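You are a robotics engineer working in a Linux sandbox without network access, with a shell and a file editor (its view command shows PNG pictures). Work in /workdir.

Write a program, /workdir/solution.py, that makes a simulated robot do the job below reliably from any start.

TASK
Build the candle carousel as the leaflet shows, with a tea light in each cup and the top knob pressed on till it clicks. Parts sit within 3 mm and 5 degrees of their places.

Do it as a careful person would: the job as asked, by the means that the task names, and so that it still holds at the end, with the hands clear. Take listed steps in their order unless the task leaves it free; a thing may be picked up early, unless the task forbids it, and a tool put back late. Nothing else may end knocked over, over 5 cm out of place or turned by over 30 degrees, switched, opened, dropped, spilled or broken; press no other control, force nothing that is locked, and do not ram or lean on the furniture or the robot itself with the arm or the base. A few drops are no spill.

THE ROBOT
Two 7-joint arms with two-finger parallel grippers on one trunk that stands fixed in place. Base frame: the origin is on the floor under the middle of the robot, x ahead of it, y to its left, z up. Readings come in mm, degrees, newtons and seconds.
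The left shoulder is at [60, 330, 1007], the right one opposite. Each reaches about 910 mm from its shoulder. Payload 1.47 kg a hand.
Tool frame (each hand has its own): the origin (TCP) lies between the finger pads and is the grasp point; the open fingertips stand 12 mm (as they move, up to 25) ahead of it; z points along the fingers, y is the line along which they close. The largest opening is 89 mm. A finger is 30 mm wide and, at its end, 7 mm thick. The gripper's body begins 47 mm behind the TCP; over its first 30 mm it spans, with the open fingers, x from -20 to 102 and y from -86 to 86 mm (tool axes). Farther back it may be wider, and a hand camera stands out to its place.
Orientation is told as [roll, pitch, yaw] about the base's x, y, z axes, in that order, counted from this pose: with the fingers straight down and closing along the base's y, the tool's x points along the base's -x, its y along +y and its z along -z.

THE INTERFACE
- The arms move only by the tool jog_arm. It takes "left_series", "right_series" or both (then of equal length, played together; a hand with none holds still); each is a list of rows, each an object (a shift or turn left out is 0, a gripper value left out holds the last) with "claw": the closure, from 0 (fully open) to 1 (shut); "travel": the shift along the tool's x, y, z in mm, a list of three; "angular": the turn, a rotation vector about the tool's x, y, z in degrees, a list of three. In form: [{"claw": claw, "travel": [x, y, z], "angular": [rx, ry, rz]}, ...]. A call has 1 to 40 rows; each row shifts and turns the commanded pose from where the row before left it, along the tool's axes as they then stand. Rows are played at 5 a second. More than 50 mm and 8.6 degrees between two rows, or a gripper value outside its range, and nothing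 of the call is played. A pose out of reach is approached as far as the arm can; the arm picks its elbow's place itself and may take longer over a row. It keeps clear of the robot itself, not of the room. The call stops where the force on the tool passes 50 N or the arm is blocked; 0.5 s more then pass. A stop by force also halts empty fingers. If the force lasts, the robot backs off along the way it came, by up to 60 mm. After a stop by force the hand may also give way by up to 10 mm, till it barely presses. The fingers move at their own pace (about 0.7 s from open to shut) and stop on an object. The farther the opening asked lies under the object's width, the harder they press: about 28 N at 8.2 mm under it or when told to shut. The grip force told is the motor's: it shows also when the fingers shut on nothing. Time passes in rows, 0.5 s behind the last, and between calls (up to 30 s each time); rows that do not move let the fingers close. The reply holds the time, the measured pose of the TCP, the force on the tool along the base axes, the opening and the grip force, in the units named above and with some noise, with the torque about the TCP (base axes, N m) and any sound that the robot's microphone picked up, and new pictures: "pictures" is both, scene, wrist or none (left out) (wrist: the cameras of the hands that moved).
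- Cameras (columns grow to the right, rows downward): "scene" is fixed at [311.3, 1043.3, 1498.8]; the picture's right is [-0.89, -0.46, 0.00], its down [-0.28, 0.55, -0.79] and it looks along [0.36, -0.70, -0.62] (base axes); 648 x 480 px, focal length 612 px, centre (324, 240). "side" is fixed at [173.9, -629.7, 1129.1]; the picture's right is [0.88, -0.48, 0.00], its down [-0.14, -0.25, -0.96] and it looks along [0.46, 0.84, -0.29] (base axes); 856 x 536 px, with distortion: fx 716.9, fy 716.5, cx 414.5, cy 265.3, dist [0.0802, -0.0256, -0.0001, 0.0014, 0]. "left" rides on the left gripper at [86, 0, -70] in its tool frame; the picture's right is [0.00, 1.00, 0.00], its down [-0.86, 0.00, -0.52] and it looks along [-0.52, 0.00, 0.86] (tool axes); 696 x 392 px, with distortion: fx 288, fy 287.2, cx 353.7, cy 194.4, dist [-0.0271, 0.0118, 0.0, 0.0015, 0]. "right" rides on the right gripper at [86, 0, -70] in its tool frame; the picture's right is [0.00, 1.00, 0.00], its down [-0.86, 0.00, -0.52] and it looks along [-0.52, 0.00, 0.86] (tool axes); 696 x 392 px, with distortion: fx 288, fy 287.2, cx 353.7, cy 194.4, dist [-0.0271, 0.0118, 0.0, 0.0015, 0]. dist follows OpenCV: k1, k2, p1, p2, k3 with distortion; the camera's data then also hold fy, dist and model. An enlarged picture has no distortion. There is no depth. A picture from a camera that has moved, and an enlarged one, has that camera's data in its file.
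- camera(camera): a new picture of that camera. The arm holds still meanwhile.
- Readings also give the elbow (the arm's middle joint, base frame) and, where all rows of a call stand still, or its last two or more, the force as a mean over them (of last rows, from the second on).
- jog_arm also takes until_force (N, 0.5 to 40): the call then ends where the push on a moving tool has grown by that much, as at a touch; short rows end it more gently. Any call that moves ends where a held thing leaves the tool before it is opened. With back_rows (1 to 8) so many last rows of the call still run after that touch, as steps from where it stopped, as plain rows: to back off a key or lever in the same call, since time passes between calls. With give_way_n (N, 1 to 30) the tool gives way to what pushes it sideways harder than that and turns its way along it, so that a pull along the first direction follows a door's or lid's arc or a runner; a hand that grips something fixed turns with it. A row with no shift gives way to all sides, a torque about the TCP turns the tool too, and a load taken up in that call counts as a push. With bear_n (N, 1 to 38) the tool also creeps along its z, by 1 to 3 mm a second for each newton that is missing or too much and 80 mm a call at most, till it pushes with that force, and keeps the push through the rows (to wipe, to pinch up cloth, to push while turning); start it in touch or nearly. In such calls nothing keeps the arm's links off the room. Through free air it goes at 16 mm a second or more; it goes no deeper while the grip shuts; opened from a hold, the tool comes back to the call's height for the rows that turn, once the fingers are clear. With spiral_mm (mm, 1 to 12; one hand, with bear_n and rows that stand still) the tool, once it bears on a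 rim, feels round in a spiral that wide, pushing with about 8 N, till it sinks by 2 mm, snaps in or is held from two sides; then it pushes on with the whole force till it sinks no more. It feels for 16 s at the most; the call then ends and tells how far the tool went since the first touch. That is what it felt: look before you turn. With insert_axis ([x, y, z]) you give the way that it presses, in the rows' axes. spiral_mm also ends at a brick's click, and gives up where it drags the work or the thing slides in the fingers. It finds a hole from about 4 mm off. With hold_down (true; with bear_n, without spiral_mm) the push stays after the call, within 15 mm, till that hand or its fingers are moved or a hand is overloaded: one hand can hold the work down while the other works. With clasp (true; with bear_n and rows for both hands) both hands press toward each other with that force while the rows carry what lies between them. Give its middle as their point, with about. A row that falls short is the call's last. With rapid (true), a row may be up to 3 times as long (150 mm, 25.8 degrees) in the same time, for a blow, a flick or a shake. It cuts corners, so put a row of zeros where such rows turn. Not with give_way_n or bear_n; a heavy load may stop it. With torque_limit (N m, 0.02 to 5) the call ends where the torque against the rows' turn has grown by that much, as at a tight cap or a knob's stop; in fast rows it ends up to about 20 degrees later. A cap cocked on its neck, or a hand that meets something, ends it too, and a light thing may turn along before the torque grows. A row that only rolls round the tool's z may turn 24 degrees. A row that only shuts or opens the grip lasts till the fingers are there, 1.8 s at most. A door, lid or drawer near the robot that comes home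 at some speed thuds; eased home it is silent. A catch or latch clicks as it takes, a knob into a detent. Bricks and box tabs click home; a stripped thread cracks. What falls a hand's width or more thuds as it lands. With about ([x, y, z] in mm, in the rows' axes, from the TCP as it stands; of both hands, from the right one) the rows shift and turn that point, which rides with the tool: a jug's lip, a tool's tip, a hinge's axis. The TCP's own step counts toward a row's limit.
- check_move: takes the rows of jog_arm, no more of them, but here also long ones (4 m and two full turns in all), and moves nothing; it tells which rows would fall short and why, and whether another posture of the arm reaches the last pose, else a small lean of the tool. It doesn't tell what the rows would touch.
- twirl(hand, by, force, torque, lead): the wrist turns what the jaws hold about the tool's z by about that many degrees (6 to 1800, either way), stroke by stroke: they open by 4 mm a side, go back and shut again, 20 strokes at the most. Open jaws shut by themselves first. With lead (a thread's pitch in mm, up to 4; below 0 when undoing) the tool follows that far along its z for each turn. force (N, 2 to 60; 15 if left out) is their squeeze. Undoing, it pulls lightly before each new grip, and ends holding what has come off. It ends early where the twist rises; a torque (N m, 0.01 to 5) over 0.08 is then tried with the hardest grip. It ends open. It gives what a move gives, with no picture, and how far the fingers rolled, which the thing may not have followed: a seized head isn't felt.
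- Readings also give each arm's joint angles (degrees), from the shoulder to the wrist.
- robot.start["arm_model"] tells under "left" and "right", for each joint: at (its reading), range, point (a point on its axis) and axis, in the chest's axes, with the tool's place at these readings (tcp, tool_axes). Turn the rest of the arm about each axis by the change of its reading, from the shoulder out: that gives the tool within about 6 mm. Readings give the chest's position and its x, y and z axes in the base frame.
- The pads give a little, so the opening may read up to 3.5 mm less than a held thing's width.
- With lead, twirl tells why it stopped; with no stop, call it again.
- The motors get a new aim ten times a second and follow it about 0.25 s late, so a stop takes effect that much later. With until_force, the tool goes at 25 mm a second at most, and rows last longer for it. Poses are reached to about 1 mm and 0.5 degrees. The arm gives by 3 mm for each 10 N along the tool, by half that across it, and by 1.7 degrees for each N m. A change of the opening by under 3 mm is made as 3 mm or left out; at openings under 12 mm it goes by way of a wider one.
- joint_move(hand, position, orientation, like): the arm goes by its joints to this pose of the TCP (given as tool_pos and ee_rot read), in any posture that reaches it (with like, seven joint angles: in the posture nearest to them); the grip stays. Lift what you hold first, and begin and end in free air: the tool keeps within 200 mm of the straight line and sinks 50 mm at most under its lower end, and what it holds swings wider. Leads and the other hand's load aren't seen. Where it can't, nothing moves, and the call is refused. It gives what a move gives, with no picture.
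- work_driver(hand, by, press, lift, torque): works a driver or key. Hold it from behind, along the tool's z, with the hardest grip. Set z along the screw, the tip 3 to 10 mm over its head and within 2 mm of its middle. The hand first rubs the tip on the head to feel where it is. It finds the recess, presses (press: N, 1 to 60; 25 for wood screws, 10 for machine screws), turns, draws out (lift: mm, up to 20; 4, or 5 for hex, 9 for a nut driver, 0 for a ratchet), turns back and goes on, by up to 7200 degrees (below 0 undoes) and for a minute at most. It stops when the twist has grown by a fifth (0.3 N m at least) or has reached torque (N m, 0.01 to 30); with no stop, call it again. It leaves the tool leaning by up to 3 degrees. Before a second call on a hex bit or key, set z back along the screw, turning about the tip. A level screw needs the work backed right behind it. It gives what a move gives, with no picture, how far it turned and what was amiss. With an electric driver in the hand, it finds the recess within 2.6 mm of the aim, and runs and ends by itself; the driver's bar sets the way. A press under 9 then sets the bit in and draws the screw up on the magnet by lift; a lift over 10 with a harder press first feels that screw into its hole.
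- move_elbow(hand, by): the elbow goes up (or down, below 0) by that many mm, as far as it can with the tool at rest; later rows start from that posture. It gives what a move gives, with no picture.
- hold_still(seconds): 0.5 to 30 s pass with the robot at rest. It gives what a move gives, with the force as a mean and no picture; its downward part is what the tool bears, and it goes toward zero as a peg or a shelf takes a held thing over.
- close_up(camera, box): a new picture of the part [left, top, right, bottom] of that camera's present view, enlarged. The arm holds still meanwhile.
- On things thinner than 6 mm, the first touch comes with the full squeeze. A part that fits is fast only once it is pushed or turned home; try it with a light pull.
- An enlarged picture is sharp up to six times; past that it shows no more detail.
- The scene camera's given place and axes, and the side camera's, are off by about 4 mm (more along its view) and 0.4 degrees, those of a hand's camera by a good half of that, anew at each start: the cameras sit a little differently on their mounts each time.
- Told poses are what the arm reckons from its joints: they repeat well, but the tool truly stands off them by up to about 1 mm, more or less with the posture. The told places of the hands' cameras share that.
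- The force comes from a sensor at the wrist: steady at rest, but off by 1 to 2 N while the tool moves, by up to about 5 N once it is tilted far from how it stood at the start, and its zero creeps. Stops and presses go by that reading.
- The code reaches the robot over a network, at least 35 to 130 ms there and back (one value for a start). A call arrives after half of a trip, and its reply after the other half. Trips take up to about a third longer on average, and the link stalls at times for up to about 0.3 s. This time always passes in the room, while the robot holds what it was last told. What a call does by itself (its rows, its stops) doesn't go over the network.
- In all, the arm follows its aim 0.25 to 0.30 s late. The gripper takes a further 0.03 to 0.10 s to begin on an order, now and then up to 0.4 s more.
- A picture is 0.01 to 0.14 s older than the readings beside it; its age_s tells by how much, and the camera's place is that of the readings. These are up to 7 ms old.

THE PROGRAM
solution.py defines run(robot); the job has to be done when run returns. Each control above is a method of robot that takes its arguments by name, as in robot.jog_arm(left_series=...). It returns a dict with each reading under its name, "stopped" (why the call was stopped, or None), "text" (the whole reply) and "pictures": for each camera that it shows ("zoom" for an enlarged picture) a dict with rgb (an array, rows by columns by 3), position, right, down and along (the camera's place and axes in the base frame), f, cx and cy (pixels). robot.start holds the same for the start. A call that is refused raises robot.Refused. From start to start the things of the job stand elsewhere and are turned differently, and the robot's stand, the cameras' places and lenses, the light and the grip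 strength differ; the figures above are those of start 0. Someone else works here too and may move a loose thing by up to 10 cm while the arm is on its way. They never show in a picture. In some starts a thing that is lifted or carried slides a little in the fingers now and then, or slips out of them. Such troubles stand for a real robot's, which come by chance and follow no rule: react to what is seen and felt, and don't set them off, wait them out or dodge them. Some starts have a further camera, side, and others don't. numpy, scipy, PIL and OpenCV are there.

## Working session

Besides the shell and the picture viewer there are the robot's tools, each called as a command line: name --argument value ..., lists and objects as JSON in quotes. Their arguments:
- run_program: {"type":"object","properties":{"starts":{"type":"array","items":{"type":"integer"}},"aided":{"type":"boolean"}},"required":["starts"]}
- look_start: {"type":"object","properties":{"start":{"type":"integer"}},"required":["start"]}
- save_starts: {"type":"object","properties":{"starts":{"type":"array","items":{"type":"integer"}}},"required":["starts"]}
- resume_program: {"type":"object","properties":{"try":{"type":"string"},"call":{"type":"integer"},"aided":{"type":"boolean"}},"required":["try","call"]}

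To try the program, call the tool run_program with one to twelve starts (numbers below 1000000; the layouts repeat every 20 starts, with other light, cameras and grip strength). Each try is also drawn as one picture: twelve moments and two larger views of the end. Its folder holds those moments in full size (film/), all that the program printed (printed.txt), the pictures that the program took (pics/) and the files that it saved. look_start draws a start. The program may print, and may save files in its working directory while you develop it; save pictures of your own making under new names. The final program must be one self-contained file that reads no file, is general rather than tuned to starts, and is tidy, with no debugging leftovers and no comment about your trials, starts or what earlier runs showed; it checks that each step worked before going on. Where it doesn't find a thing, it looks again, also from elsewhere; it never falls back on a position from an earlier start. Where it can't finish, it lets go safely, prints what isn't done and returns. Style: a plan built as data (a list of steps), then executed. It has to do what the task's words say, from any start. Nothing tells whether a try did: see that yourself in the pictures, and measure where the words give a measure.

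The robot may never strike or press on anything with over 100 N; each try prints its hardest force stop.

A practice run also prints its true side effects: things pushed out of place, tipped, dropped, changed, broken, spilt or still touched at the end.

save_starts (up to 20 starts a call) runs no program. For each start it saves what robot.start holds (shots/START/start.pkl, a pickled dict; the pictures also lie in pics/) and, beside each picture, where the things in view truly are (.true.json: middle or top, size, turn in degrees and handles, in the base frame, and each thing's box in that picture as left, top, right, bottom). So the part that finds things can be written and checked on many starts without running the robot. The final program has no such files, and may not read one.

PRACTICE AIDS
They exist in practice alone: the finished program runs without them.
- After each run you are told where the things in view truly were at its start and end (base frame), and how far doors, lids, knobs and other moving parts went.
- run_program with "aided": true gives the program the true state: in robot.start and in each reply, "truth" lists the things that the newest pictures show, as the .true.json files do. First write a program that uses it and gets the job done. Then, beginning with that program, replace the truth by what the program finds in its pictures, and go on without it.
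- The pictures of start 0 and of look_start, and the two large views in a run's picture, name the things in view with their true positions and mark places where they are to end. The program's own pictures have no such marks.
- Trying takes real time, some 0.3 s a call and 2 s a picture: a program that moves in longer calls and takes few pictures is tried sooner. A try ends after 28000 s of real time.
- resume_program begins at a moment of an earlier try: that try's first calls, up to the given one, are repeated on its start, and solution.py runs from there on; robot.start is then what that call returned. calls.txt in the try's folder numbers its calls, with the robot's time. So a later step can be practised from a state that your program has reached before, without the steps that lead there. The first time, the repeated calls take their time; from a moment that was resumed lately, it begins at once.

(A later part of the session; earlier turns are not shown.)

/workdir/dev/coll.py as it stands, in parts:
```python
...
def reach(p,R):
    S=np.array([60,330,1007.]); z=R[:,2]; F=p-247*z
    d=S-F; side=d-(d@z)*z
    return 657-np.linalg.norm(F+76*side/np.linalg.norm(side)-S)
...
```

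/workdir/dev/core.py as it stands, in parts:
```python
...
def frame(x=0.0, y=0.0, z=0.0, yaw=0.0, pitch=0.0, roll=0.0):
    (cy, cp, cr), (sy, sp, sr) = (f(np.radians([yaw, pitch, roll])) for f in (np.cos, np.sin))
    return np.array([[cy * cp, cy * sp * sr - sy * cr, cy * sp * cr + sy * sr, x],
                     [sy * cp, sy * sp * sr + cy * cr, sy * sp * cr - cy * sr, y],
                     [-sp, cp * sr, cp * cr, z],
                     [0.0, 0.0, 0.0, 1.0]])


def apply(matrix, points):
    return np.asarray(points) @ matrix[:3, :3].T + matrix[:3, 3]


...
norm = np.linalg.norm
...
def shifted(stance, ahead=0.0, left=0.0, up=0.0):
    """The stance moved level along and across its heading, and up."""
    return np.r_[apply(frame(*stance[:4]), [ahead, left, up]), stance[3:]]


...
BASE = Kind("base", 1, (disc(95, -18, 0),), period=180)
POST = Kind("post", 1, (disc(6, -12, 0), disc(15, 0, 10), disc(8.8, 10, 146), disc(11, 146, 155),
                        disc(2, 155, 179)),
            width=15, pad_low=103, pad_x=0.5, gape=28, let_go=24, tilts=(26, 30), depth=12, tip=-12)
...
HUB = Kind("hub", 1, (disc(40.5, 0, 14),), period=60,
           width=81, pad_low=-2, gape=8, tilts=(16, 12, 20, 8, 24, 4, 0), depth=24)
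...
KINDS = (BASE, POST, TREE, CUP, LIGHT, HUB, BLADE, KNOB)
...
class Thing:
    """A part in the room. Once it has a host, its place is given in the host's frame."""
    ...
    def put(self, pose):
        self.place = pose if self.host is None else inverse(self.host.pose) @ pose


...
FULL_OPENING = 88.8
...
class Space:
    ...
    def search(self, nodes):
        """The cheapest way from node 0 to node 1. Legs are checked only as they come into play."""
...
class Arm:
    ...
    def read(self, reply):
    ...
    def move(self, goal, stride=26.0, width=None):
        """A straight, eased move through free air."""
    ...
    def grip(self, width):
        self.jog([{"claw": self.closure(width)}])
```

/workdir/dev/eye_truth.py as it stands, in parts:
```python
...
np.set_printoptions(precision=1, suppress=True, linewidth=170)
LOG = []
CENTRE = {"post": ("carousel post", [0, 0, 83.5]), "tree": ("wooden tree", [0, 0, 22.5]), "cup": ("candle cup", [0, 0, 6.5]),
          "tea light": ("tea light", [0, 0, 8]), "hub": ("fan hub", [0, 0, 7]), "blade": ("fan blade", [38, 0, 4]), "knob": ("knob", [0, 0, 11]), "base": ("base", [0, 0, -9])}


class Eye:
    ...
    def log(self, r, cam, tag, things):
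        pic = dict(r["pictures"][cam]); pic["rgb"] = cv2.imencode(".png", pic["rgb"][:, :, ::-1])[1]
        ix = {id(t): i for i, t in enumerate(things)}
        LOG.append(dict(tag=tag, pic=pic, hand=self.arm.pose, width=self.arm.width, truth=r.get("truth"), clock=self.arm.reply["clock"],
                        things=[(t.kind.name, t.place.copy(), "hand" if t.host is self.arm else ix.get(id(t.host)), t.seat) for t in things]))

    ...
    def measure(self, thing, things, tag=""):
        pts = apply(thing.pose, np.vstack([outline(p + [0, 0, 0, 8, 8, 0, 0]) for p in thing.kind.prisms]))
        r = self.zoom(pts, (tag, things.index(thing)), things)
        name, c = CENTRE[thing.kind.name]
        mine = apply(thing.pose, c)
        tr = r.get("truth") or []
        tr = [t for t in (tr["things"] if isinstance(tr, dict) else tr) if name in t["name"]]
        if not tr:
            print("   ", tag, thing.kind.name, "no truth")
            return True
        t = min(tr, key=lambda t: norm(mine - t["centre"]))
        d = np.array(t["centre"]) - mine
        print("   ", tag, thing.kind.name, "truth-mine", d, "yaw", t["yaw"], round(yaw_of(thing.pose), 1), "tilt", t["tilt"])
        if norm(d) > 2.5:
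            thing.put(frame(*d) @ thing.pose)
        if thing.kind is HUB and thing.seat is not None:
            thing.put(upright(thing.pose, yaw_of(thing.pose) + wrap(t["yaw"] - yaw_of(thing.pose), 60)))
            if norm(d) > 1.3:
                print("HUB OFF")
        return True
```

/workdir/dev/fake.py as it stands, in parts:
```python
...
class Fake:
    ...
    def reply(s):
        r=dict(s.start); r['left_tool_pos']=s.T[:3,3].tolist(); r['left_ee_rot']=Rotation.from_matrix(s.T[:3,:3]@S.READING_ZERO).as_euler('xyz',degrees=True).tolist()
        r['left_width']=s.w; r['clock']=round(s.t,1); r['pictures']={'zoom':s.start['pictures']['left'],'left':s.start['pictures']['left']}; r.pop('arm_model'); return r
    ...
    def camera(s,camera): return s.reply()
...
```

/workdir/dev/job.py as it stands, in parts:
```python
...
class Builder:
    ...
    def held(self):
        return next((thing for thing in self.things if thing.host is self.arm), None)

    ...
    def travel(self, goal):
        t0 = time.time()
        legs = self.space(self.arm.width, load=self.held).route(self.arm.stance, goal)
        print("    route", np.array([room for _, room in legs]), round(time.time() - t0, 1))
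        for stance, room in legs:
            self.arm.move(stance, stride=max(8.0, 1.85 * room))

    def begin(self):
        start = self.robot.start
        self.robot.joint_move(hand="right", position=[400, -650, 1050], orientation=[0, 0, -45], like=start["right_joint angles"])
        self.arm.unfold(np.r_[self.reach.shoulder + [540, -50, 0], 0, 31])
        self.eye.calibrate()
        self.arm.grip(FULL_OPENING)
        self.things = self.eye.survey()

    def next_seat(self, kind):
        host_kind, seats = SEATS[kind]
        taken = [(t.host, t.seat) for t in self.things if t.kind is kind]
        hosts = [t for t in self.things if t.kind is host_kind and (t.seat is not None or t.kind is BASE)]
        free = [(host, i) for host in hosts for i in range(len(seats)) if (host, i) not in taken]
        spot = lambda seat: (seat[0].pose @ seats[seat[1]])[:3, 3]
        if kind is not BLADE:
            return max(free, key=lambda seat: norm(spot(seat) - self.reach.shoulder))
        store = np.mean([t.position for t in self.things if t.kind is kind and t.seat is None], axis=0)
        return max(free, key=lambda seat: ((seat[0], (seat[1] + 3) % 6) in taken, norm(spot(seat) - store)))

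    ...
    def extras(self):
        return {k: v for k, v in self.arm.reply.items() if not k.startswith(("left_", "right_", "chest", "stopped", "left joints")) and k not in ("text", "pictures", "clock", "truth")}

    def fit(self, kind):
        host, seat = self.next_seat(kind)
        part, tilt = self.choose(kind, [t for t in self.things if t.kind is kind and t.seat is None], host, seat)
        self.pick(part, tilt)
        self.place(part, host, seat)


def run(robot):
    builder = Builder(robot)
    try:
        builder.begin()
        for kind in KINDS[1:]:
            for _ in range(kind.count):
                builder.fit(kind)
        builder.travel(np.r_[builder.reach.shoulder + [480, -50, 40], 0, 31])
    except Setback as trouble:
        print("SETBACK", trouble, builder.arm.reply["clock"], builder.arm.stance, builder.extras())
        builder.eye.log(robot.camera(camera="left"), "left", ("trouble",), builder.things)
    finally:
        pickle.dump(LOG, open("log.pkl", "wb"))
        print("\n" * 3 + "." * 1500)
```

View /tmp/a.png

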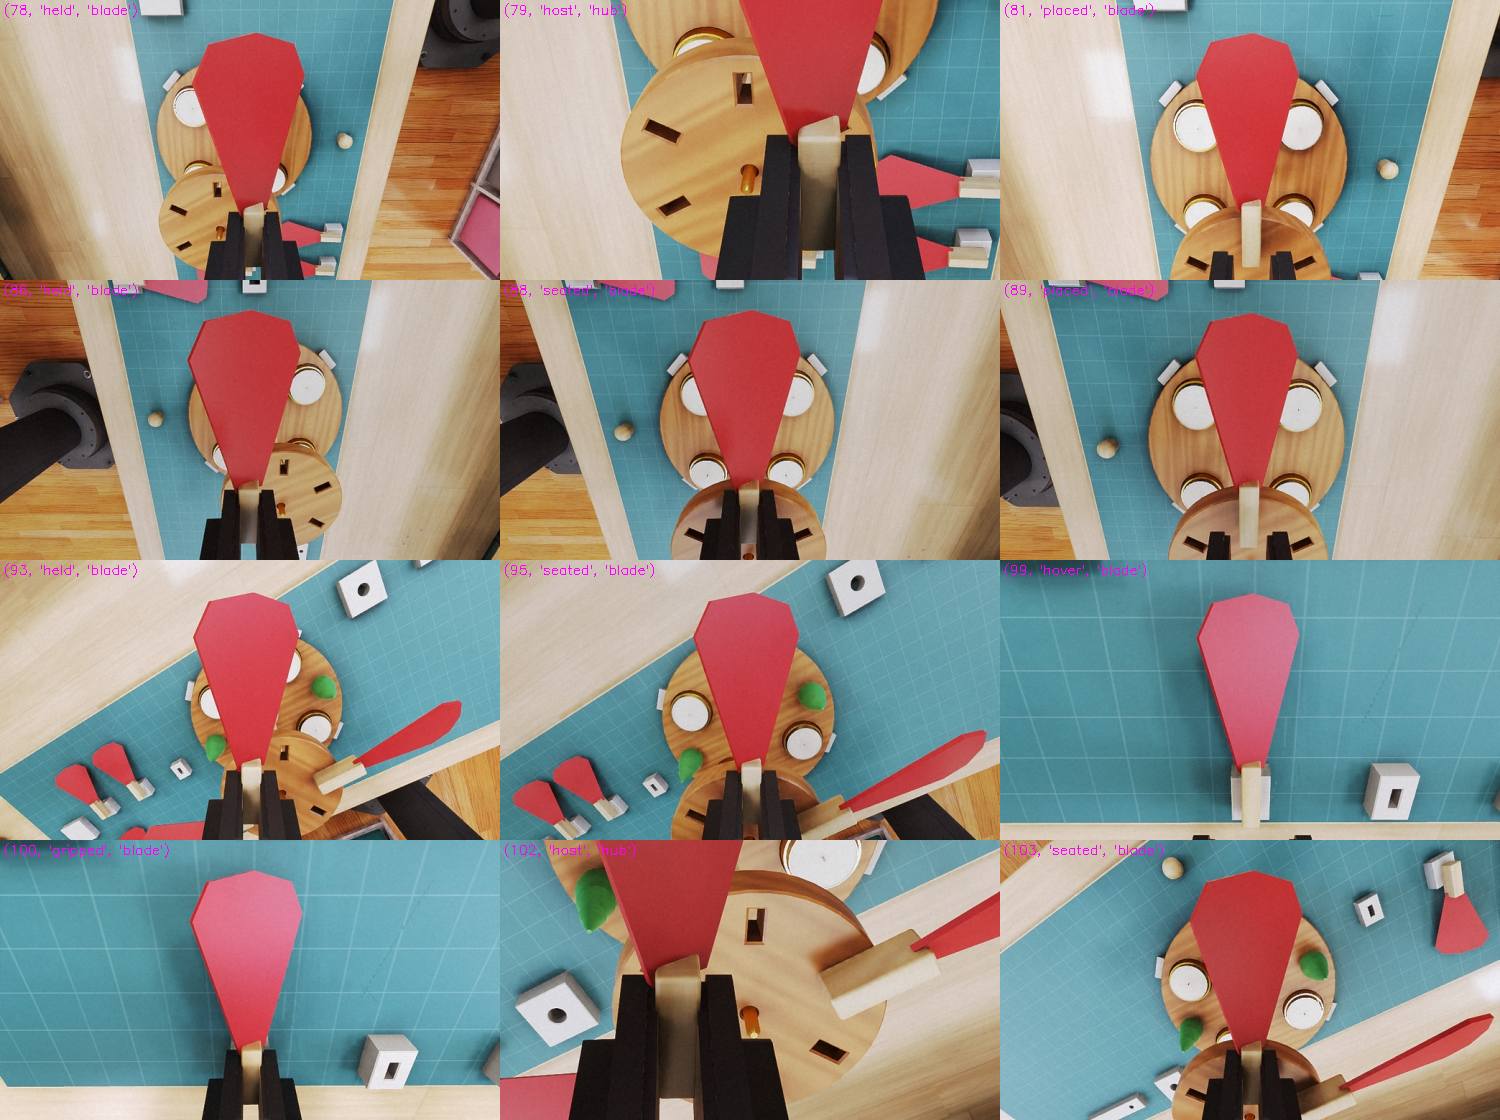

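```bash
cd /workdir && python3 - <<'E'
s=open('dev/eye_truth.py').read()
s=s.replace("LOG = []","LOG = []\nOUT = open('out.txt', 'w')\n_print = print\ndef print(*a):\n    _print(*a, file=OUT, flush=True)")
s=s.replace('''        if not tr:
''','''        if not tr or things.index(thing) in (18, 19):
''')
s=s.replace('''        print("   ", tag, thing.kind.name, "truth-mine"''','''        if norm(d) > 30:
            print("   ", tag, thing.kind.name, "far", d)
            return True
        print("   ", tag, thing.kind.name, "truth-mine"''')
open('dev/eye_truth.py','w').write(s)
s=open('dev/job.py').read()
a=s.index("def run(robot):")
s=s[:a]+'''def run(robot):
    b = Builder(robot)
    try:
        b.begin()
        order = [b.things[i] for i in (1, 2, 3, 6, 10, 7, 11, 8, 12, 9, 13, 4, 14, 15, 16, 17)]
        for kind in KINDS[1:]:
            for _ in range(kind.count):
                for attempt in range(3):
                    try:
                        b.fit(kind)
                        break
                    except Setback as trouble:
                        print("SETBACK", trouble, b.arm.reply["clock"], b.arm.stance, b.extras(), "held", b.held and b.held.kind.name)
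                        lost = b.held
                        b.eye.log(robot.camera(camera="left"), "left", ("trouble",), b.things)
                        if lost:
                            b.things[b.things.index(lost)] = Thing(BASE, frame(2000, 0, 0), None, None)
                            b.things[-1:] = b.things[-1:]
                        else:
                            b.arm.move(shifted(b.arm.stance, up=40))
                        b.travel(np.r_[b.reach.shoulder + [540, -50, 0], 0, 31])
                        b.arm.grip(FULL_OPENING)
                        b.eye.log(robot.camera(camera="left"), "left", ("survey",), b.things)
                        r = robot.camera(camera="scene")
                        b.eye.log(r, "scene", ("scene",), b.things)
                        if len(r["truth"]) == 16:
                            for t, tr in zip(order, r["truth"]):
                                d = tr["centre"] - apply(t.pose, CENTRE[t.kind.name][1])
                                if t is lost:
                                    print("LOST", tr)
                                elif norm(d) > 4:
                                    print("MOVED", tr, d)
                                    t.put(frame(*d) @ t.pose)
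                        if lost:
                            if kind in (POST, HUB):
                                return
                            break
                    except ValueError:
                        break
        b.travel(np.r_[b.reach.shoulder + [480, -50, 40], 0, 31])
        print("END", b.arm.reply["clock"])
    finally:
        pickle.dump(LOG, open("log.pkl", "wb"))
'''
s=s.replace("(t.seat is not None or t.kind is BASE)]","(t.seat is not None or t is self.things[0])]")
open('dev/job.py','w').write(s)
E
cat dev/core.py dev/eye_truth.py dev/job.py > solution.py; python3 -c "import ast;ast.parse(open('solution.py').read())"
```

```text
(no output)
```

run_program --starts '[8,9,10,11,12,13,14,15,16,17,18,19]' --aided true

```text
start 8: the program ran to its end; ended at 655 s after 431 calls; force stops 0; side effects: none; picture: runs/014_start8/film.png
truly, at the start (base frame, mm): carousel post middle [795.0, 95.0, 823.0], turned -90.0 degrees; wooden tree middle [795.0, 17.0, 760.0], turned -90.0 degrees; wooden tree middle [795.0, -47.0, 760.0], turned -90.0 degrees; candle cup middle [705.0, 100.0, 732.0], turned -90.0 degrees; tea light middle [615.0, 100.0, 734.0], turned -90.0 degrees; candle cup middle [705.0, 25.0, 732.0], turned -90.0 degrees; tea light middle [615.0, 25.0, 734.0], turned -90.0 degrees; candle cup middle [705.0, -50.0, 732.0], turned -90.0 degrees; tea light middle [615.0, -50.0, 734.0], turned -90.0 degrees; candle cup middle [705.0, -125.0, 732.0], turned -90.0 degrees; tea light middle [615.0, -125.0, 734.0], turned -90.0 degrees; fan hub middle [695.0, 605.0, 745.0], turned -90.0 degrees; fan blade middle [618.0, 395.0, 742.0], turned 0.0 degrees; fan blade middle [618.0, 463.0, 742.0], turned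 0.0 degrees; fan blade middle [618.0, 531.0, 742.0], turned 0.0 degrees; fan blade middle [748.0, 395.0, 742.0], turned 0.0 degrees
truly, at the end (base frame, mm): carousel post middle [724.0, 250.0, 827.0], turned -75.0 degrees; wooden tree middle [725.0, 176.0, 766.0], turned -45.0 degrees; wooden tree middle [724.0, 324.0, 766.0], turned -95.0 degrees; candle cup middle [770.0, 205.0, 745.0], turned 31.0 degrees; tea light middle [770.0, 205.0, 748.0], turned 17.0 degrees; candle cup middle [770.0, 295.0, 745.0], turned -56.0 degrees; tea light middle [769.0, 295.0, 748.0], turned -50.0 degrees; candle cup middle [680.0, 205.0, 745.0], turned -60.0 degrees; tea light middle [631.0, 9.0, 734.0], turned -76.0 degrees; candle cup middle [679.0, 295.0, 745.0], turned -53.0 degrees; tea light middle [679.0, 205.0, 748.0], turned -35.0 degrees; fan hub middle [724.0, 250.0, 906.0], turned -134.0 degrees; fan blade middle [791.0, 233.0, 915.0], turned -14.0 degrees; fan blade middle [658.0, 267.0, 915.0], turned 166.0 degrees; fan blade middle [772.0, 300.0, 915.0], turned 46.0 degrees; fan blade middle [743.0, 184.0, 915.0], turned -74.0 degrees

start 9: the program ran to its end; ended at 636 s after 441 calls; force stops 0; side effects: none; picture: runs/014_start9/film.png
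truly, at the start (base frame, mm): carousel post middle [795.0, 95.0, 823.0], turned -90.0 degrees; wooden tree middle [795.0, 17.0, 760.0], turned -90.0 degrees; wooden tree middle [795.0, -47.0, 760.0], turned -90.0 degrees; candle cup middle [705.0, 100.0, 732.0], turned -90.0 degrees; tea light middle [615.0, 100.0, 734.0], turned -90.0 degrees; candle cup middle [705.0, 25.0, 732.0], turned -90.0 degrees; tea light middle [615.0, 25.0, 734.0], turned -90.0 degrees; candle cup middle [705.0, -50.0, 732.0], turned -90.0 degrees; tea light middle [615.0, -50.0, 734.0], turned -90.0 degrees; candle cup middle [705.0, -125.0, 732.0], turned -90.0 degrees; tea light middle [615.0, -125.0, 734.0], turned -90.0 degrees; fan hub middle [695.0, 605.0, 745.0], turned -90.0 degrees; fan blade middle [618.0, 395.0, 742.0], turned 0.0 degrees; fan blade middle [618.0, 463.0, 742.0], turned 0.0 degrees; fan blade middle [618.0, 531.0, 742.0], turned 0.0 degrees; fan blade middle [748.0, 395.0, 742.0], turned 0.0 degrees
truly, at the end (base frame, mm): carousel post middle [725.0, 250.0, 827.0], turned -74.0 degrees; wooden tree middle [725.0, 176.0, 766.0], turned -57.0 degrees; wooden tree middle [725.0, 324.0, 766.0], turned -93.0 degrees; candle cup middle [770.0, 205.0, 745.0], turned 31.0 degrees; tea light middle [770.0, 204.0, 748.0], turned 7.0 degrees; candle cup middle [770.0, 296.0, 745.0], turned -56.0 degrees; tea light middle [770.0, 296.0, 748.0], turned -49.0 degrees; candle cup middle [680.0, 205.0, 745.0], turned -63.0 degrees; tea light middle [680.0, 206.0, 748.0], turned -39.0 degrees; candle cup middle [680.0, 295.0, 745.0], turned -37.0 degrees; tea light middle [680.0, 295.0, 748.0], turned -40.0 degrees; fan hub middle [725.0, 250.0, 906.0], turned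 -151.0 degrees; fan blade middle [783.0, 215.0, 915.0], turned -31.0 degrees; fan blade middle [666.0, 286.0, 915.0], turned 149.0 degrees; fan blade middle [785.0, 283.0, 915.0], turned 29.0 degrees; fan blade middle [723.0, 182.0, 915.0], turned -92.0 degrees

start 10: the program ran to its end; ended at 642 s after 435 calls; force stops 0; side effects: none; picture: runs/014_start10/film.png
truly, at the start (base frame, mm): carousel post middle [795.0, 95.0, 823.0], turned -90.0 degrees; wooden tree middle [795.0, 17.0, 760.0], turned -90.0 degrees; wooden tree middle [795.0, -47.0, 760.0], turned -90.0 degrees; candle cup middle [705.0, 100.0, 732.0], turned -90.0 degrees; tea light middle [615.0, 100.0, 734.0], turned -90.0 degrees; candle cup middle [705.0, 25.0, 732.0], turned -90.0 degrees; tea light middle [615.0, 25.0, 734.0], turned -90.0 degrees; candle cup middle [705.0, -50.0, 732.0], turned -90.0 degrees; tea light middle [615.0, -50.0, 734.0], turned -90.0 degrees; candle cup middle [705.0, -125.0, 732.0], turned -90.0 degrees; tea light middle [615.0, -125.0, 734.0], turned -90.0 degrees; fan hub middle [695.0, 605.0, 745.0], turned -90.0 degrees; fan blade middle [618.0, 395.0, 742.0], turned 0.0 degrees; fan blade middle [618.0, 463.0, 742.0], turned 0.0 degrees; fan blade middle [618.0, 531.0, 742.0], turned 0.0 degrees; fan blade middle [748.0, 395.0, 742.0], turned 0.0 degrees
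truly, at the end (base frame, mm): carousel post middle [725.0, 250.0, 827.0], turned -73.0 degrees; wooden tree middle [725.0, 176.0, 766.0], turned -53.0 degrees; wooden tree middle [725.0, 324.0, 766.0], turned -94.0 degrees; candle cup middle [770.0, 204.0, 745.0], turned 31.0 degrees; tea light middle [770.0, 204.0, 748.0], turned 7.0 degrees; candle cup middle [770.0, 294.0, 745.0], turned -12.0 degrees; tea light middle [770.0, 294.0, 748.0], turned -49.0 degrees; candle cup middle [680.0, 204.0, 745.0], turned -63.0 degrees; tea light middle [679.0, 205.0, 748.0], turned -40.0 degrees; candle cup middle [680.0, 295.0, 745.0], turned -53.0 degrees; tea light middle [680.0, 295.0, 748.0], turned -68.0 degrees; fan hub middle [725.0, 250.0, 906.0], turned -149.0 degrees; fan blade middle [784.0, 217.0, 915.0], turned -29.0 degrees; fan blade middle [665.0, 283.0, 915.0], turned 151.0 degrees; fan blade middle [783.0, 285.0, 915.0], turned 31.0 degrees; fan blade middle [726.0, 182.0, 915.0], turned -89.0 degrees

start 11: the program ran to its end; ended at 624 s after 426 calls; force stops 0; side effects: none; picture: runs/014_start11/film.png
truly, at the start (base frame, mm): carousel post middle [795.0, 95.0, 823.0], turned -90.0 degrees; wooden tree middle [795.0, 17.0, 760.0], turned -90.0 degrees; wooden tree middle [795.0, -47.0, 760.0], turned -90.0 degrees; candle cup middle [705.0, 100.0, 732.0], turned -90.0 degrees; tea light middle [615.0, 100.0, 734.0], turned -90.0 degrees; candle cup middle [705.0, 25.0, 732.0], turned -90.0 degrees; tea light middle [615.0, 25.0, 734.0], turned -90.0 degrees; candle cup middle [705.0, -50.0, 732.0], turned -90.0 degrees; tea light middle [615.0, -50.0, 734.0], turned -90.0 degrees; candle cup middle [705.0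, -125.0, 732.0], turned -90.0 degrees; tea light middle [615.0, -125.0, 734.0], turned -90.0 degrees; fan hub middle [695.0, 605.0, 745.0], turned -90.0 degrees; fan blade middle [618.0, 395.0, 742.0], turned 0.0 degrees; fan blade middle [618.0, 463.0, 742.0], turned 0.0 degrees; fan blade middle [618.0, 531.0, 742.0], turned 0.0 degrees; fan blade middle [748.0, 395.0, 742.0], turned 0.0 degrees
truly, at the end (base frame, mm): carousel post middle [726.0, 250.0, 827.0], turned -74.0 degrees; wooden tree middle [726.0, 176.0, 766.0], turned -52.0 degrees; wooden tree middle [725.0, 324.0, 766.0], turned -92.0 degrees; candle cup middle [771.0, 204.0, 745.0], turned 31.0 degrees; tea light middle [771.0, 204.0, 748.0], turned 7.0 degrees; candle cup middle [770.0, 295.0, 745.0], turned -56.0 degrees; tea light middle [770.0, 294.0, 748.0], turned -49.0 degrees; candle cup middle [681.0, 205.0, 745.0], turned -63.0 degrees; tea light middle [680.0, 204.0, 748.0], turned -43.0 degrees; candle cup middle [680.0, 294.0, 745.0], turned -54.0 degrees; tea light middle [680.0, 294.0, 748.0], turned -68.0 degrees; fan hub middle [725.0, 250.0, 906.0], turned -149.0 degrees; fan blade middle [785.0, 217.0, 915.0], turned -29.0 degrees; fan blade middle [665.0, 283.0, 915.0], turned 151.0 degrees; fan blade middle [784.0, 285.0, 915.0], turned 31.0 degrees; fan blade middle [727.0, 181.0, 915.0], turned -89.0 degrees

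start 12: the program ran to its end; ended at 611 s after 425 calls; force stops 0; side effects: none; picture: runs/014_start12/film.png
truly, at the start (base frame, mm): carousel post middle [795.0, 95.0, 823.0], turned -90.0 degrees; wooden tree middle [795.0, 17.0, 760.0], turned -90.0 degrees; wooden tree middle [795.0, -47.0, 760.0], turned -90.0 degrees; candle cup middle [705.0, 100.0, 732.0], turned -90.0 degrees; tea light middle [615.0, 100.0, 734.0], turned -90.0 degrees; candle cup middle [705.0, 25.0, 732.0], turned -90.0 degrees; tea light middle [615.0, 25.0, 734.0], turned -90.0 degrees; candle cup middle [705.0, -50.0, 732.0], turned -90.0 degrees; tea light middle [615.0, -50.0, 734.0], turned -90.0 degrees; candle cup middle [705.0, -125.0, 732.0], turned -90.0 degrees; tea light middle [615.0, -125.0, 734.0], turned -90.0 degrees; fan hub middle [695.0, 605.0, 745.0], turned -90.0 degrees; fan blade middle [618.0, 395.0, 742.0], turned 0.0 degrees; fan blade middle [618.0, 463.0, 742.0], turned 0.0 degrees; fan blade middle [618.0, 531.0, 742.0], turned 0.0 degrees; fan blade middle [748.0, 395.0, 742.0], turned 0.0 degrees
truly, at the end (base frame, mm): carousel post middle [725.0, 250.0, 827.0], turned -74.0 degrees; wooden tree middle [724.0, 176.0, 766.0], turned -52.0 degrees; wooden tree middle [725.0, 324.0, 766.0], turned -96.0 degrees; candle cup middle [770.0, 204.0, 745.0], turned 31.0 degrees; tea light middle [769.0, 204.0, 748.0], turned 7.0 degrees; candle cup middle [769.0, 294.0, 745.0], turned -61.0 degrees; tea light middle [770.0, 294.0, 748.0], turned -48.0 degrees; candle cup middle [680.0, 205.0, 745.0], turned -63.0 degrees; tea light middle [679.0, 205.0, 748.0], turned -40.0 degrees; candle cup middle [680.0, 295.0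, 745.0], turned -37.0 degrees; tea light middle [680.0, 295.0, 748.0], turned -68.0 degrees; fan hub middle [725.0, 250.0, 906.0], turned -148.0 degrees; fan blade middle [785.0, 217.0, 915.0], turned -28.0 degrees; fan blade middle [665.0, 282.0, 915.0], turned 152.0 degrees; fan blade middle [783.0, 286.0, 915.0], turned 32.0 degrees; fan blade middle [727.0, 181.0, 915.0], turned -88.0 degrees

start 13: the program ran to its end; ended at 611 s after 430 calls; force stops 0; side effects: none; picture: runs/014_start13/film.png
truly, at the start (base frame, mm): carousel post middle [795.0, 95.0, 823.0], turned -90.0 degrees; wooden tree middle [795.0, 17.0, 760.0], turned -90.0 degrees; wooden tree middle [795.0, -47.0, 760.0], turned -90.0 degrees; candle cup middle [705.0, 100.0, 732.0], turned -90.0 degrees; tea light middle [615.0, 100.0, 734.0], turned -90.0 degrees; candle cup middle [705.0, 25.0, 732.0], turned -90.0 degrees; tea light middle [615.0, 25.0, 734.0], turned -90.0 degrees; candle cup middle [705.0, -50.0, 732.0], turned -90.0 degrees; tea light middle [615.0, -50.0, 734.0], turned -90.0 degrees; candle cup middle [705.0, -125.0, 732.0], turned -90.0 degrees; tea light middle [615.0, -125.0, 734.0], turned -90.0 degrees; fan hub middle [695.0, 605.0, 745.0], turned -90.0 degrees; fan blade middle [618.0, 395.0, 742.0], turned 0.0 degrees; fan blade middle [618.0, 463.0, 742.0], turned 0.0 degrees; fan blade middle [618.0, 531.0, 742.0], turned 0.0 degrees; fan blade middle [748.0, 395.0, 742.0], turned 0.0 degrees
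truly, at the end (base frame, mm): carousel post middle [725.0, 250.0, 827.0], turned -77.0 degrees; wooden tree middle [726.0, 176.0, 766.0], turned -51.0 degrees; wooden tree middle [725.0, 324.0, 766.0], turned -92.0 degrees; candle cup middle [770.0, 203.0, 748.0], turned 31.0 degrees; tea light middle [771.0, 204.0, 751.0], turned 3.0 degrees; candle cup middle [770.0, 295.0, 745.0], turned -56.0 degrees; tea light middle [770.0, 295.0, 748.0], turned -50.0 degrees; candle cup middle [681.0, 205.0, 745.0], turned -63.0 degrees; tea light middle [680.0, 204.0, 748.0], turned -39.0 degrees; candle cup middle [680.0, 294.0, 745.0], turned -34.0 degrees; tea light middle [681.0, 295.0, 748.0], turned -67.0 degrees; fan hub middle [726.0, 250.0, 906.0], turned -149.0 degrees; fan blade middle [786.0, 217.0, 915.0], turned -29.0 degrees; fan blade middle [666.0, 283.0, 915.0], turned 151.0 degrees; fan blade middle [784.0, 286.0, 915.0], turned 31.0 degrees; fan blade middle [727.0, 181.0, 915.0], turned -89.0 degrees

start 14: the program ran to its end; ended at 643 s after 439 calls; force stops 0; side effects: none; picture: runs/014_start14/film.png
truly, at the start (base frame, mm): carousel post middle [795.0, 95.0, 823.0], turned -90.0 degrees; wooden tree middle [795.0, 17.0, 760.0], turned -90.0 degrees; wooden tree middle [795.0, -47.0, 760.0], turned -90.0 degrees; candle cup middle [705.0, 100.0, 732.0], turned -90.0 degrees; tea light middle [615.0, 100.0, 734.0], turned -90.0 degrees; candle cup middle [705.0, 25.0, 732.0], turned -90.0 degrees; tea light middle [615.0, 25.0, 734.0], turned -90.0 degrees; candle cup middle [705.0, -50.0, 732.0], turned -90.0 degrees; tea light middle [615.0, -50.0, 734.0], turned -90.0 degrees; candle cup middle [705.0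, -125.0, 732.0], turned -90.0 degrees; tea light middle [615.0, -125.0, 734.0], turned -90.0 degrees; fan hub middle [695.0, 605.0, 745.0], turned -90.0 degrees; fan blade middle [618.0, 395.0, 742.0], turned 0.0 degrees; fan blade middle [618.0, 463.0, 742.0], turned 0.0 degrees; fan blade middle [618.0, 531.0, 742.0], turned 0.0 degrees; fan blade middle [748.0, 395.0, 742.0], turned 0.0 degrees
truly, at the end (base frame, mm): carousel post middle [725.0, 250.0, 827.0], turned -75.0 degrees; wooden tree middle [725.0, 176.0, 766.0], turned -52.0 degrees; wooden tree middle [725.0, 324.0, 766.0], turned -90.0 degrees; candle cup middle [770.0, 205.0, 745.0], turned 29.0 degrees; tea light middle [769.0, 204.0, 748.0], turned 8.0 degrees; candle cup middle [770.0, 295.0, 745.0], turned -55.0 degrees; tea light middle [770.0, 295.0, 748.0], turned -47.0 degrees; candle cup middle [680.0, 204.0, 745.0], turned -63.0 degrees; tea light middle [679.0, 204.0, 748.0], turned -44.0 degrees; candle cup middle [680.0, 295.0, 745.0], turned -38.0 degrees; tea light middle [679.0, 295.0, 748.0], turned -55.0 degrees; fan hub middle [725.0, 250.0, 906.0], turned -151.0 degrees; fan blade middle [784.0, 215.0, 915.0], turned -31.0 degrees; fan blade middle [667.0, 285.0, 915.0], turned 149.0 degrees; fan blade middle [785.0, 283.0, 915.0], turned 29.0 degrees; fan blade middle [725.0, 181.0, 915.0], turned -90.0 degrees

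start 15: the program ran to its end; ended at 644 s after 425 calls; force stops 0; side effects: none; picture: runs/014_start15/film.png
truly, at the start (base frame, mm): carousel post middle [795.0, 95.0, 823.0], turned -90.0 degrees; wooden tree middle [795.0, 17.0, 760.0], turned -90.0 degrees; wooden tree middle [795.0, -47.0, 760.0], turned -90.0 degrees; candle cup middle [705.0, 100.0, 732.0], turned -90.0 degrees; tea light middle [615.0, 100.0, 734.0], turned -90.0 degrees; candle cup middle [705.0, 25.0, 732.0], turned -90.0 degrees; tea light middle [615.0, 25.0, 734.0], turned -90.0 degrees; candle cup middle [705.0, -50.0, 732.0], turned -90.0 degrees; tea light middle [615.0, -50.0, 734.0], turned -90.0 degrees; candle cup middle [705.0, -125.0, 732.0], turned -90.0 degrees; tea light middle [615.0, -125.0, 734.0], turned -90.0 degrees; fan hub middle [695.0, 605.0, 745.0], turned -90.0 degrees; fan blade middle [618.0, 395.0, 742.0], turned 0.0 degrees; fan blade middle [618.0, 463.0, 742.0], turned 0.0 degrees; fan blade middle [618.0, 531.0, 742.0], turned 0.0 degrees; fan blade middle [748.0, 395.0, 742.0], turned 0.0 degrees
truly, at the end (base frame, mm): carousel post middle [725.0, 249.0, 827.0], turned -65.0 degrees; wooden tree middle [725.0, 175.0, 766.0], turned -54.0 degrees; wooden tree middle [725.0, 324.0, 766.0], turned -95.0 degrees; candle cup middle [770.0, 205.0, 745.0], turned 31.0 degrees; tea light middle [770.0, 205.0, 748.0], turned 14.0 degrees; candle cup middle [769.0, 295.0, 745.0], turned -56.0 degrees; tea light middle [769.0, 295.0, 748.0], turned -50.0 degrees; candle cup middle [680.0, 205.0, 745.0], turned -63.0 degrees; tea light middle [681.0, 205.0, 748.0], turned -39.0 degrees; candle cup middle [679.0, 295.0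, 745.0], turned -38.0 degrees; tea light middle [680.0, 295.0, 748.0], turned -55.0 degrees; fan hub middle [725.0, 249.0, 906.0], turned -148.0 degrees; fan blade middle [785.0, 217.0, 915.0], turned -28.0 degrees; fan blade middle [665.0, 281.0, 915.0], turned 152.0 degrees; fan blade middle [783.0, 285.0, 915.0], turned 32.0 degrees; fan blade middle [727.0, 181.0, 915.0], turned -88.0 degrees

start 16: the program ran to its end; ended at 625 s after 434 calls; force stops 0; side effects: none; picture: runs/014_start16/film.png
truly, at the start (base frame, mm): carousel post middle [795.0, 95.0, 823.0], turned -90.0 degrees; wooden tree middle [795.0, 17.0, 760.0], turned -90.0 degrees; wooden tree middle [795.0, -47.0, 760.0], turned -90.0 degrees; candle cup middle [705.0, 100.0, 732.0], turned -90.0 degrees; tea light middle [615.0, 100.0, 734.0], turned -90.0 degrees; candle cup middle [705.0, 25.0, 732.0], turned -90.0 degrees; tea light middle [615.0, 25.0, 734.0], turned -90.0 degrees; candle cup middle [705.0, -50.0, 732.0], turned -90.0 degrees; tea light middle [615.0, -50.0, 734.0], turned -90.0 degrees; candle cup middle [705.0, -125.0, 732.0], turned -90.0 degrees; tea light middle [615.0, -125.0, 734.0], turned -90.0 degrees; fan hub middle [695.0, 605.0, 745.0], turned -90.0 degrees; fan blade middle [618.0, 395.0, 742.0], turned 0.0 degrees; fan blade middle [618.0, 463.0, 742.0], turned 0.0 degrees; fan blade middle [618.0, 531.0, 742.0], turned 0.0 degrees; fan blade middle [748.0, 395.0, 742.0], turned 0.0 degrees
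truly, at the end (base frame, mm): carousel post middle [725.0, 249.0, 827.0], turned -76.0 degrees; wooden tree middle [725.0, 175.0, 766.0], turned -52.0 degrees; wooden tree middle [725.0, 322.0, 766.0], turned -95.0 degrees; candle cup middle [769.0, 203.0, 745.0], turned 32.0 degrees; tea light middle [769.0, 203.0, 748.0], turned 6.0 degrees; candle cup middle [770.0, 294.0, 745.0], turned -56.0 degrees; tea light middle [770.0, 293.0, 748.0], turned -50.0 degrees; candle cup middle [680.0, 204.0, 745.0], turned -63.0 degrees; tea light middle [680.0, 204.0, 748.0], turned -40.0 degrees; candle cup middle [680.0, 293.0, 745.0], turned -48.0 degrees; tea light middle [680.0, 293.0, 748.0], turned -68.0 degrees; fan hub middle [724.0, 249.0, 906.0], turned -150.0 degrees; fan blade middle [784.0, 215.0, 915.0], turned -30.0 degrees; fan blade middle [665.0, 282.0, 915.0], turned 150.0 degrees; fan blade middle [784.0, 283.0, 915.0], turned 30.0 degrees; fan blade middle [725.0, 180.0, 915.0], turned -90.0 degrees

start 17: the program ran to its end; ended at 622 s after 425 calls; force stops 0; side effects: none; picture: runs/014_start17/film.png
truly, at the start (base frame, mm): carousel post middle [795.0, 95.0, 823.0], turned -90.0 degrees; wooden tree middle [795.0, 17.0, 760.0], turned -90.0 degrees; wooden tree middle [795.0, -47.0, 760.0], turned -90.0 degrees; candle cup middle [705.0, 100.0, 732.0], turned -90.0 degrees; tea light middle [615.0, 100.0, 734.0], turned -90.0 degrees; candle cup middle [705.0, 25.0, 732.0], turned -90.0 degrees; tea light middle [615.0, 25.0, 734.0], turned -90.0 degrees; candle cup middle [705.0, -50.0, 732.0], turned -90.0 degrees; tea light middle [615.0, -50.0, 734.0], turned -90.0 degrees; candle cup middle [705.0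, -125.0, 732.0], turned -90.0 degrees; tea light middle [615.0, -125.0, 734.0], turned -90.0 degrees; fan hub middle [695.0, 605.0, 745.0], turned -90.0 degrees; fan blade middle [618.0, 395.0, 742.0], turned 0.0 degrees; fan blade middle [618.0, 463.0, 742.0], turned 0.0 degrees; fan blade middle [618.0, 531.0, 742.0], turned 0.0 degrees; fan blade middle [748.0, 395.0, 742.0], turned 0.0 degrees
truly, at the end (base frame, mm): carousel post middle [725.0, 250.0, 827.0], turned -74.0 degrees; wooden tree middle [725.0, 175.0, 766.0], turned -52.0 degrees; wooden tree middle [725.0, 324.0, 766.0], turned -95.0 degrees; candle cup middle [770.0, 204.0, 745.0], turned 32.0 degrees; tea light middle [770.0, 204.0, 748.0], turned 22.0 degrees; candle cup middle [770.0, 294.0, 745.0], turned -56.0 degrees; tea light middle [769.0, 294.0, 748.0], turned -49.0 degrees; candle cup middle [680.0, 204.0, 745.0], turned -63.0 degrees; tea light middle [680.0, 204.0, 748.0], turned -39.0 degrees; candle cup middle [679.0, 295.0, 745.0], turned -54.0 degrees; tea light middle [679.0, 295.0, 748.0], turned -56.0 degrees; fan hub middle [725.0, 250.0, 906.0], turned -150.0 degrees; fan blade middle [784.0, 216.0, 915.0], turned -29.0 degrees; fan blade middle [665.0, 284.0, 915.0], turned 151.0 degrees; fan blade middle [784.0, 285.0, 915.0], turned 30.0 degrees; fan blade middle [726.0, 181.0, 915.0], turned -90.0 degrees

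start 18: the program ran to its end; ended at 602 s after 426 calls; force stops 0; side effects: none; picture: runs/014_start18/film.png
truly, at the start (base frame, mm): carousel post middle [795.0, 95.0, 823.0], turned -90.0 degrees; wooden tree middle [795.0, 17.0, 760.0], turned -90.0 degrees; wooden tree middle [795.0, -47.0, 760.0], turned -90.0 degrees; candle cup middle [705.0, 100.0, 732.0], turned -90.0 degrees; tea light middle [615.0, 100.0, 734.0], turned -90.0 degrees; candle cup middle [705.0, 25.0, 732.0], turned -90.0 degrees; tea light middle [615.0, 25.0, 734.0], turned -90.0 degrees; candle cup middle [705.0, -50.0, 732.0], turned -90.0 degrees; tea light middle [615.0, -50.0, 734.0], turned -90.0 degrees; candle cup middle [705.0, -125.0, 732.0], turned -90.0 degrees; tea light middle [615.0, -125.0, 734.0], turned -90.0 degrees; fan hub middle [695.0, 605.0, 745.0], turned -90.0 degrees; fan blade middle [618.0, 395.0, 742.0], turned 0.0 degrees; fan blade middle [618.0, 463.0, 742.0], turned 0.0 degrees; fan blade middle [618.0, 531.0, 742.0], turned 0.0 degrees; fan blade middle [748.0, 395.0, 742.0], turned 0.0 degrees
truly, at the end (base frame, mm): carousel post middle [842.0, 313.0, 744.0], turned 99.0 degrees; wooden tree middle [724.0, 177.0, 766.0], turned -50.0 degrees; wooden tree middle [724.0, 326.0, 766.0], turned -95.0 degrees; candle cup middle [769.0, 207.0, 745.0], turned 30.0 degrees; tea light middle [769.0, 207.0, 748.0], turned 21.0 degrees; candle cup middle [770.0, 296.0, 745.0], turned -56.0 degrees; tea light middle [769.0, 297.0, 748.0], turned -49.0 degrees; candle cup middle [679.0, 206.0, 745.0], turned -62.0 degrees; tea light middle [680.0, 206.0, 748.0], turned -43.0 degrees; candle cup middle [680.0, 296.0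, 745.0], turned -33.0 degrees; tea light middle [679.0, 297.0, 748.0], turned -57.0 degrees; fan hub middle [724.0, 251.0, 751.0], turned -150.0 degrees; fan blade middle [805.0, 194.0, 743.0], turned -64.0 degrees; fan blade middle [617.0, 233.0, 738.0], turned 74.0 degrees; fan blade middle [765.0, 314.0, 755.0], turned 16.0 degrees; fan blade middle [644.0, 124.0, 735.0], turned 126.0 degrees

start 19: the program ran to its end; ended at 628 s after 429 calls; force stops 0; side effects: none; picture: runs/014_start19/film.png
truly, at the start (base frame, mm): carousel post middle [795.0, 95.0, 823.0], turned -90.0 degrees; wooden tree middle [795.0, 17.0, 760.0], turned -90.0 degrees; wooden tree middle [795.0, -47.0, 760.0], turned -90.0 degrees; candle cup middle [705.0, 100.0, 732.0], turned -90.0 degrees; tea light middle [615.0, 100.0, 734.0], turned -90.0 degrees; candle cup middle [705.0, 25.0, 732.0], turned -90.0 degrees; tea light middle [615.0, 25.0, 734.0], turned -90.0 degrees; candle cup middle [705.0, -50.0, 732.0], turned -90.0 degrees; tea light middle [615.0, -50.0, 734.0], turned -90.0 degrees; candle cup middle [705.0, -125.0, 732.0], turned -90.0 degrees; tea light middle [615.0, -125.0, 734.0], turned -90.0 degrees; fan hub middle [695.0, 605.0, 745.0], turned -90.0 degrees; fan blade middle [618.0, 395.0, 742.0], turned 0.0 degrees; fan blade middle [618.0, 463.0, 742.0], turned 0.0 degrees; fan blade middle [618.0, 531.0, 742.0], turned 0.0 degrees; fan blade middle [748.0, 395.0, 742.0], turned 0.0 degrees
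truly, at the end (base frame, mm): carousel post middle [725.0, 250.0, 827.0], turned -78.0 degrees; wooden tree middle [725.0, 176.0, 766.0], turned -52.0 degrees; wooden tree middle [725.0, 324.0, 766.0], turned -96.0 degrees; candle cup middle [770.0, 204.0, 745.0], turned 31.0 degrees; tea light middle [770.0, 204.0, 748.0], turned 22.0 degrees; candle cup middle [770.0, 295.0, 745.0], turned -56.0 degrees; tea light middle [770.0, 295.0, 748.0], turned -50.0 degrees; candle cup middle [680.0, 204.0, 745.0], turned -63.0 degrees; tea light middle [679.0, 205.0, 748.0], turned -39.0 degrees; candle cup middle [680.0, 295.0, 745.0], turned -38.0 degrees; tea light middle [680.0, 295.0, 748.0], turned -55.0 degrees; fan hub middle [725.0, 250.0, 906.0], turned -149.0 degrees; fan blade middle [785.0, 216.0, 915.0], turned -29.0 degrees; fan blade middle [666.0, 283.0, 915.0], turned 151.0 degrees; fan blade middle [784.0, 285.0, 915.0], turned 31.0 degrees; fan blade middle [726.0, 181.0, 915.0], turned -89.0 degrees
```

```bash
cd /workdir; for s in 8 9 10 11 12 13 14 15 16 17 18 19; do echo "== $s"; cat runs/014_start$s/out.txt | python3 -c "
import sys,re,numpy as np
last=None
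for l in sys.stdin:
    if 'truth-mine' in l and 'held' in l:
        v=np.array([float(x) for x in re.search(r'\[(.*?)\]',l).group(1).split()]); t=int(l.split()[-1])
        if (np.linalg.norm(v)>2.9 or t>4): print(l.rstrip())
    if any(k in l for k in ('SETBACK','MOVED','LOST')): print(re.sub(r\"'size': \[.*?\], |the commanded pose is now the measured one\",'',l.rstrip())[:170])
" | head -8; done; tail -12 runs/014_start9/out.txt | cut -c1-150; grep -h "pressed" runs/014_start1[0-4]/out.txt | cut -c1-100
```

```text
== 8
SETBACK not gripped 188.7 [706.7 -51.  757.  -30.5   8. ] {} held None
MOVED {'name': 'candle cup', 'centre': [719.0, 37.0, 732.0], 'yaw': -88.0, 'tilt': 0, 'foot_top_z': [726.0, 739.0]} [14.  87.  -0.5]
SETBACK stopped in row 6 (left hand): the held thing left the tool;  352.6 [644.1  51.7 803.9  -4.9  -0.2] {} held tea light
LOST {'name': 'tea light', 'centre': [631.0, 9.0, 734.0], 'yaw': -76.0, 'tilt': 0, 'foot_top_z': [726.0, 742.0]}
== 9
SETBACK not gripped 348.8 [ 615.1 -125.   759.6  -39.4    0. ] {} held None
MOVED {'name': 'tea light', 'centre': [680.0, -121.0, 734.0], 'yaw': -91.0, 'tilt': 0, 'foot_top_z': [726.0, 742.0]} [65.  4.  0.]
== 10
SETBACK not gripped 145.5 [704.9  25.  755.6 -25.3   0. ] {} held None
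MOVED {'name': 'candle cup', 'centre': [696.0, 111.0, 732.0], 'yaw': -89.0, 'tilt': 0, 'foot_top_z': [726.0, 739.0]} [-9.  86.  -0.5]
== 11
== 12
== 13
== 14
SETBACK not gripped 246.5 [616.3  99.5 762.1 -22.5  16. ] {} held None
MOVED {'name': 'tea light', 'centre': [662.0, 80.0, 734.0], 'yaw': -89.0, 'tilt': 0, 'foot_top_z': [726.0, 742.0]} [ 47. -20.   0.]
== 15
== 16
SETBACK not gripped 206.7 [ 704.9 -124.9  758.5  -35.2   20. ] {} held None
MOVED {'name': 'candle cup', 'centre': [735.0, -34.0, 732.0], 'yaw': -92.0, 'tilt': 0, 'foot_top_z': [726.0, 739.0]} [30.  91.  -0.5]
== 17
== 18
SETBACK not gripped 574.8 [588.9 250.  760.5 -88.6   0. ] {} held None
MOVED {'name': 'carousel post', 'centre': [842.0, 313.0, 744.0], 'yaw': 99.0, 'tilt': 101, 'foot_top_z': [709.0, 779.0]} [117.   63.  -83.5]
MOVED {'name': 'fan hub', 'centre': [724.0, 251.0, 751.0], 'yaw': -150.0, 'tilt': 0, 'foot_top_z': [744.0, 758.0]} [-118.   -62.   -71.5]
MOVED {'name': 'fan blade', 'centre': [805.0, 194.0, 743.0], 'yaw': -64.0, 'tilt': 35, 'foot_top_z': [704.0, 782.0]} [ 22.1 -23.  -19. ]
MOVED {'name': 'fan blade', 'centre': [617.0, 233.0, 738.0], 'yaw': 74.0, 'tilt': 92, 'foot_top_z': [712.0, 765.0]} [-48.1 -52.  -24. ]
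MOVED {'name': 'fan blade', 'centre': [765.0, 314.0, 755.0], 'yaw': 16.0, 'tilt': 41, 'foot_top_z': [729.0, 781.0]} [-17.9  29.   -7. ]
MOVED {'name': 'fan blade', 'centre': [644.0, 124.0, 735.0], 'yaw': 126.0, 'tilt': 149, 'foot_top_z': [707.0, 763.0]} [-80. -59. -27.]
SETBACK no grip 583.8 [ 599.8  280.2 1007.     0.    31. ] {} held None
== 19
    held knob no truth
    host hub truth-mine [-1.  0.  0.] yaw -152.0 -32.0 tilt 0
    entry error [-0.1  0.3 -0.3] [ 3. 45.  8. 53. -6. 82.  7.] [ 0.  -0.2 -0.5]
    lowered False gap 2.4 [0.1 0.2] [0.1 0.2 3. ] {}
    lowered False gap 2.4 [0.1 0.2] [0.  0.2 3. ] {}
    pressed 15 False gap 1.8 [ 0.1  0.1 10.5] {}
    pressed 25 False gap 1.7 [-0.1  0.3 10.8] {}
    pressed 35 False gap 1.7 [-0.1  0.2 10.8] {}
    seated knob no truth
    placed knob no truth
    route [ 9.3 14. ] 0.2
END 636.5
    pressed 15 False gap 1.7 [-0.8 -0.6 11.5] {}
    pressed 25 False gap 1.7 [-0.9 -0.6 11.4] {}
    pressed 35 False gap 1.7 [-0.8 -0.7 11.4] {}
    pressed 15 False gap 1.3 [ 0.1  0.2 11.4] {}
    pressed 25 False gap 1.3 [ 0.1  0.3 11.2] {}
    pressed 35 False gap 1.3 [ 0.1  0.3 11.3] {}
    pressed 15 False gap 1.8 [-0.4 -0.2 10.6] {}
    pressed 25 False gap 1.8 [-0.4 -0.2 10.7] {}
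    pressed 35 False gap 1.8 [-0.3 -0.3 10.6] {}
    pressed 15 False gap 0.6 [-0.5  0.   9.8] {'heard': 'snap'}
    pressed 25 False gap 0.6 [-0.5  0.1  9.9] {}
    pressed 35 False gap 0.6 [-0.6  0.1  9.7] {}
    pressed 15 False gap 2.2 [-0.8 -0.1 11.4] {}
    pressed 25 False gap 2.2 [-0.7 -0.1 11.5] {}
    pressed 35 False gap 2.1 [-0.7 -0.1 11.4] {}
```

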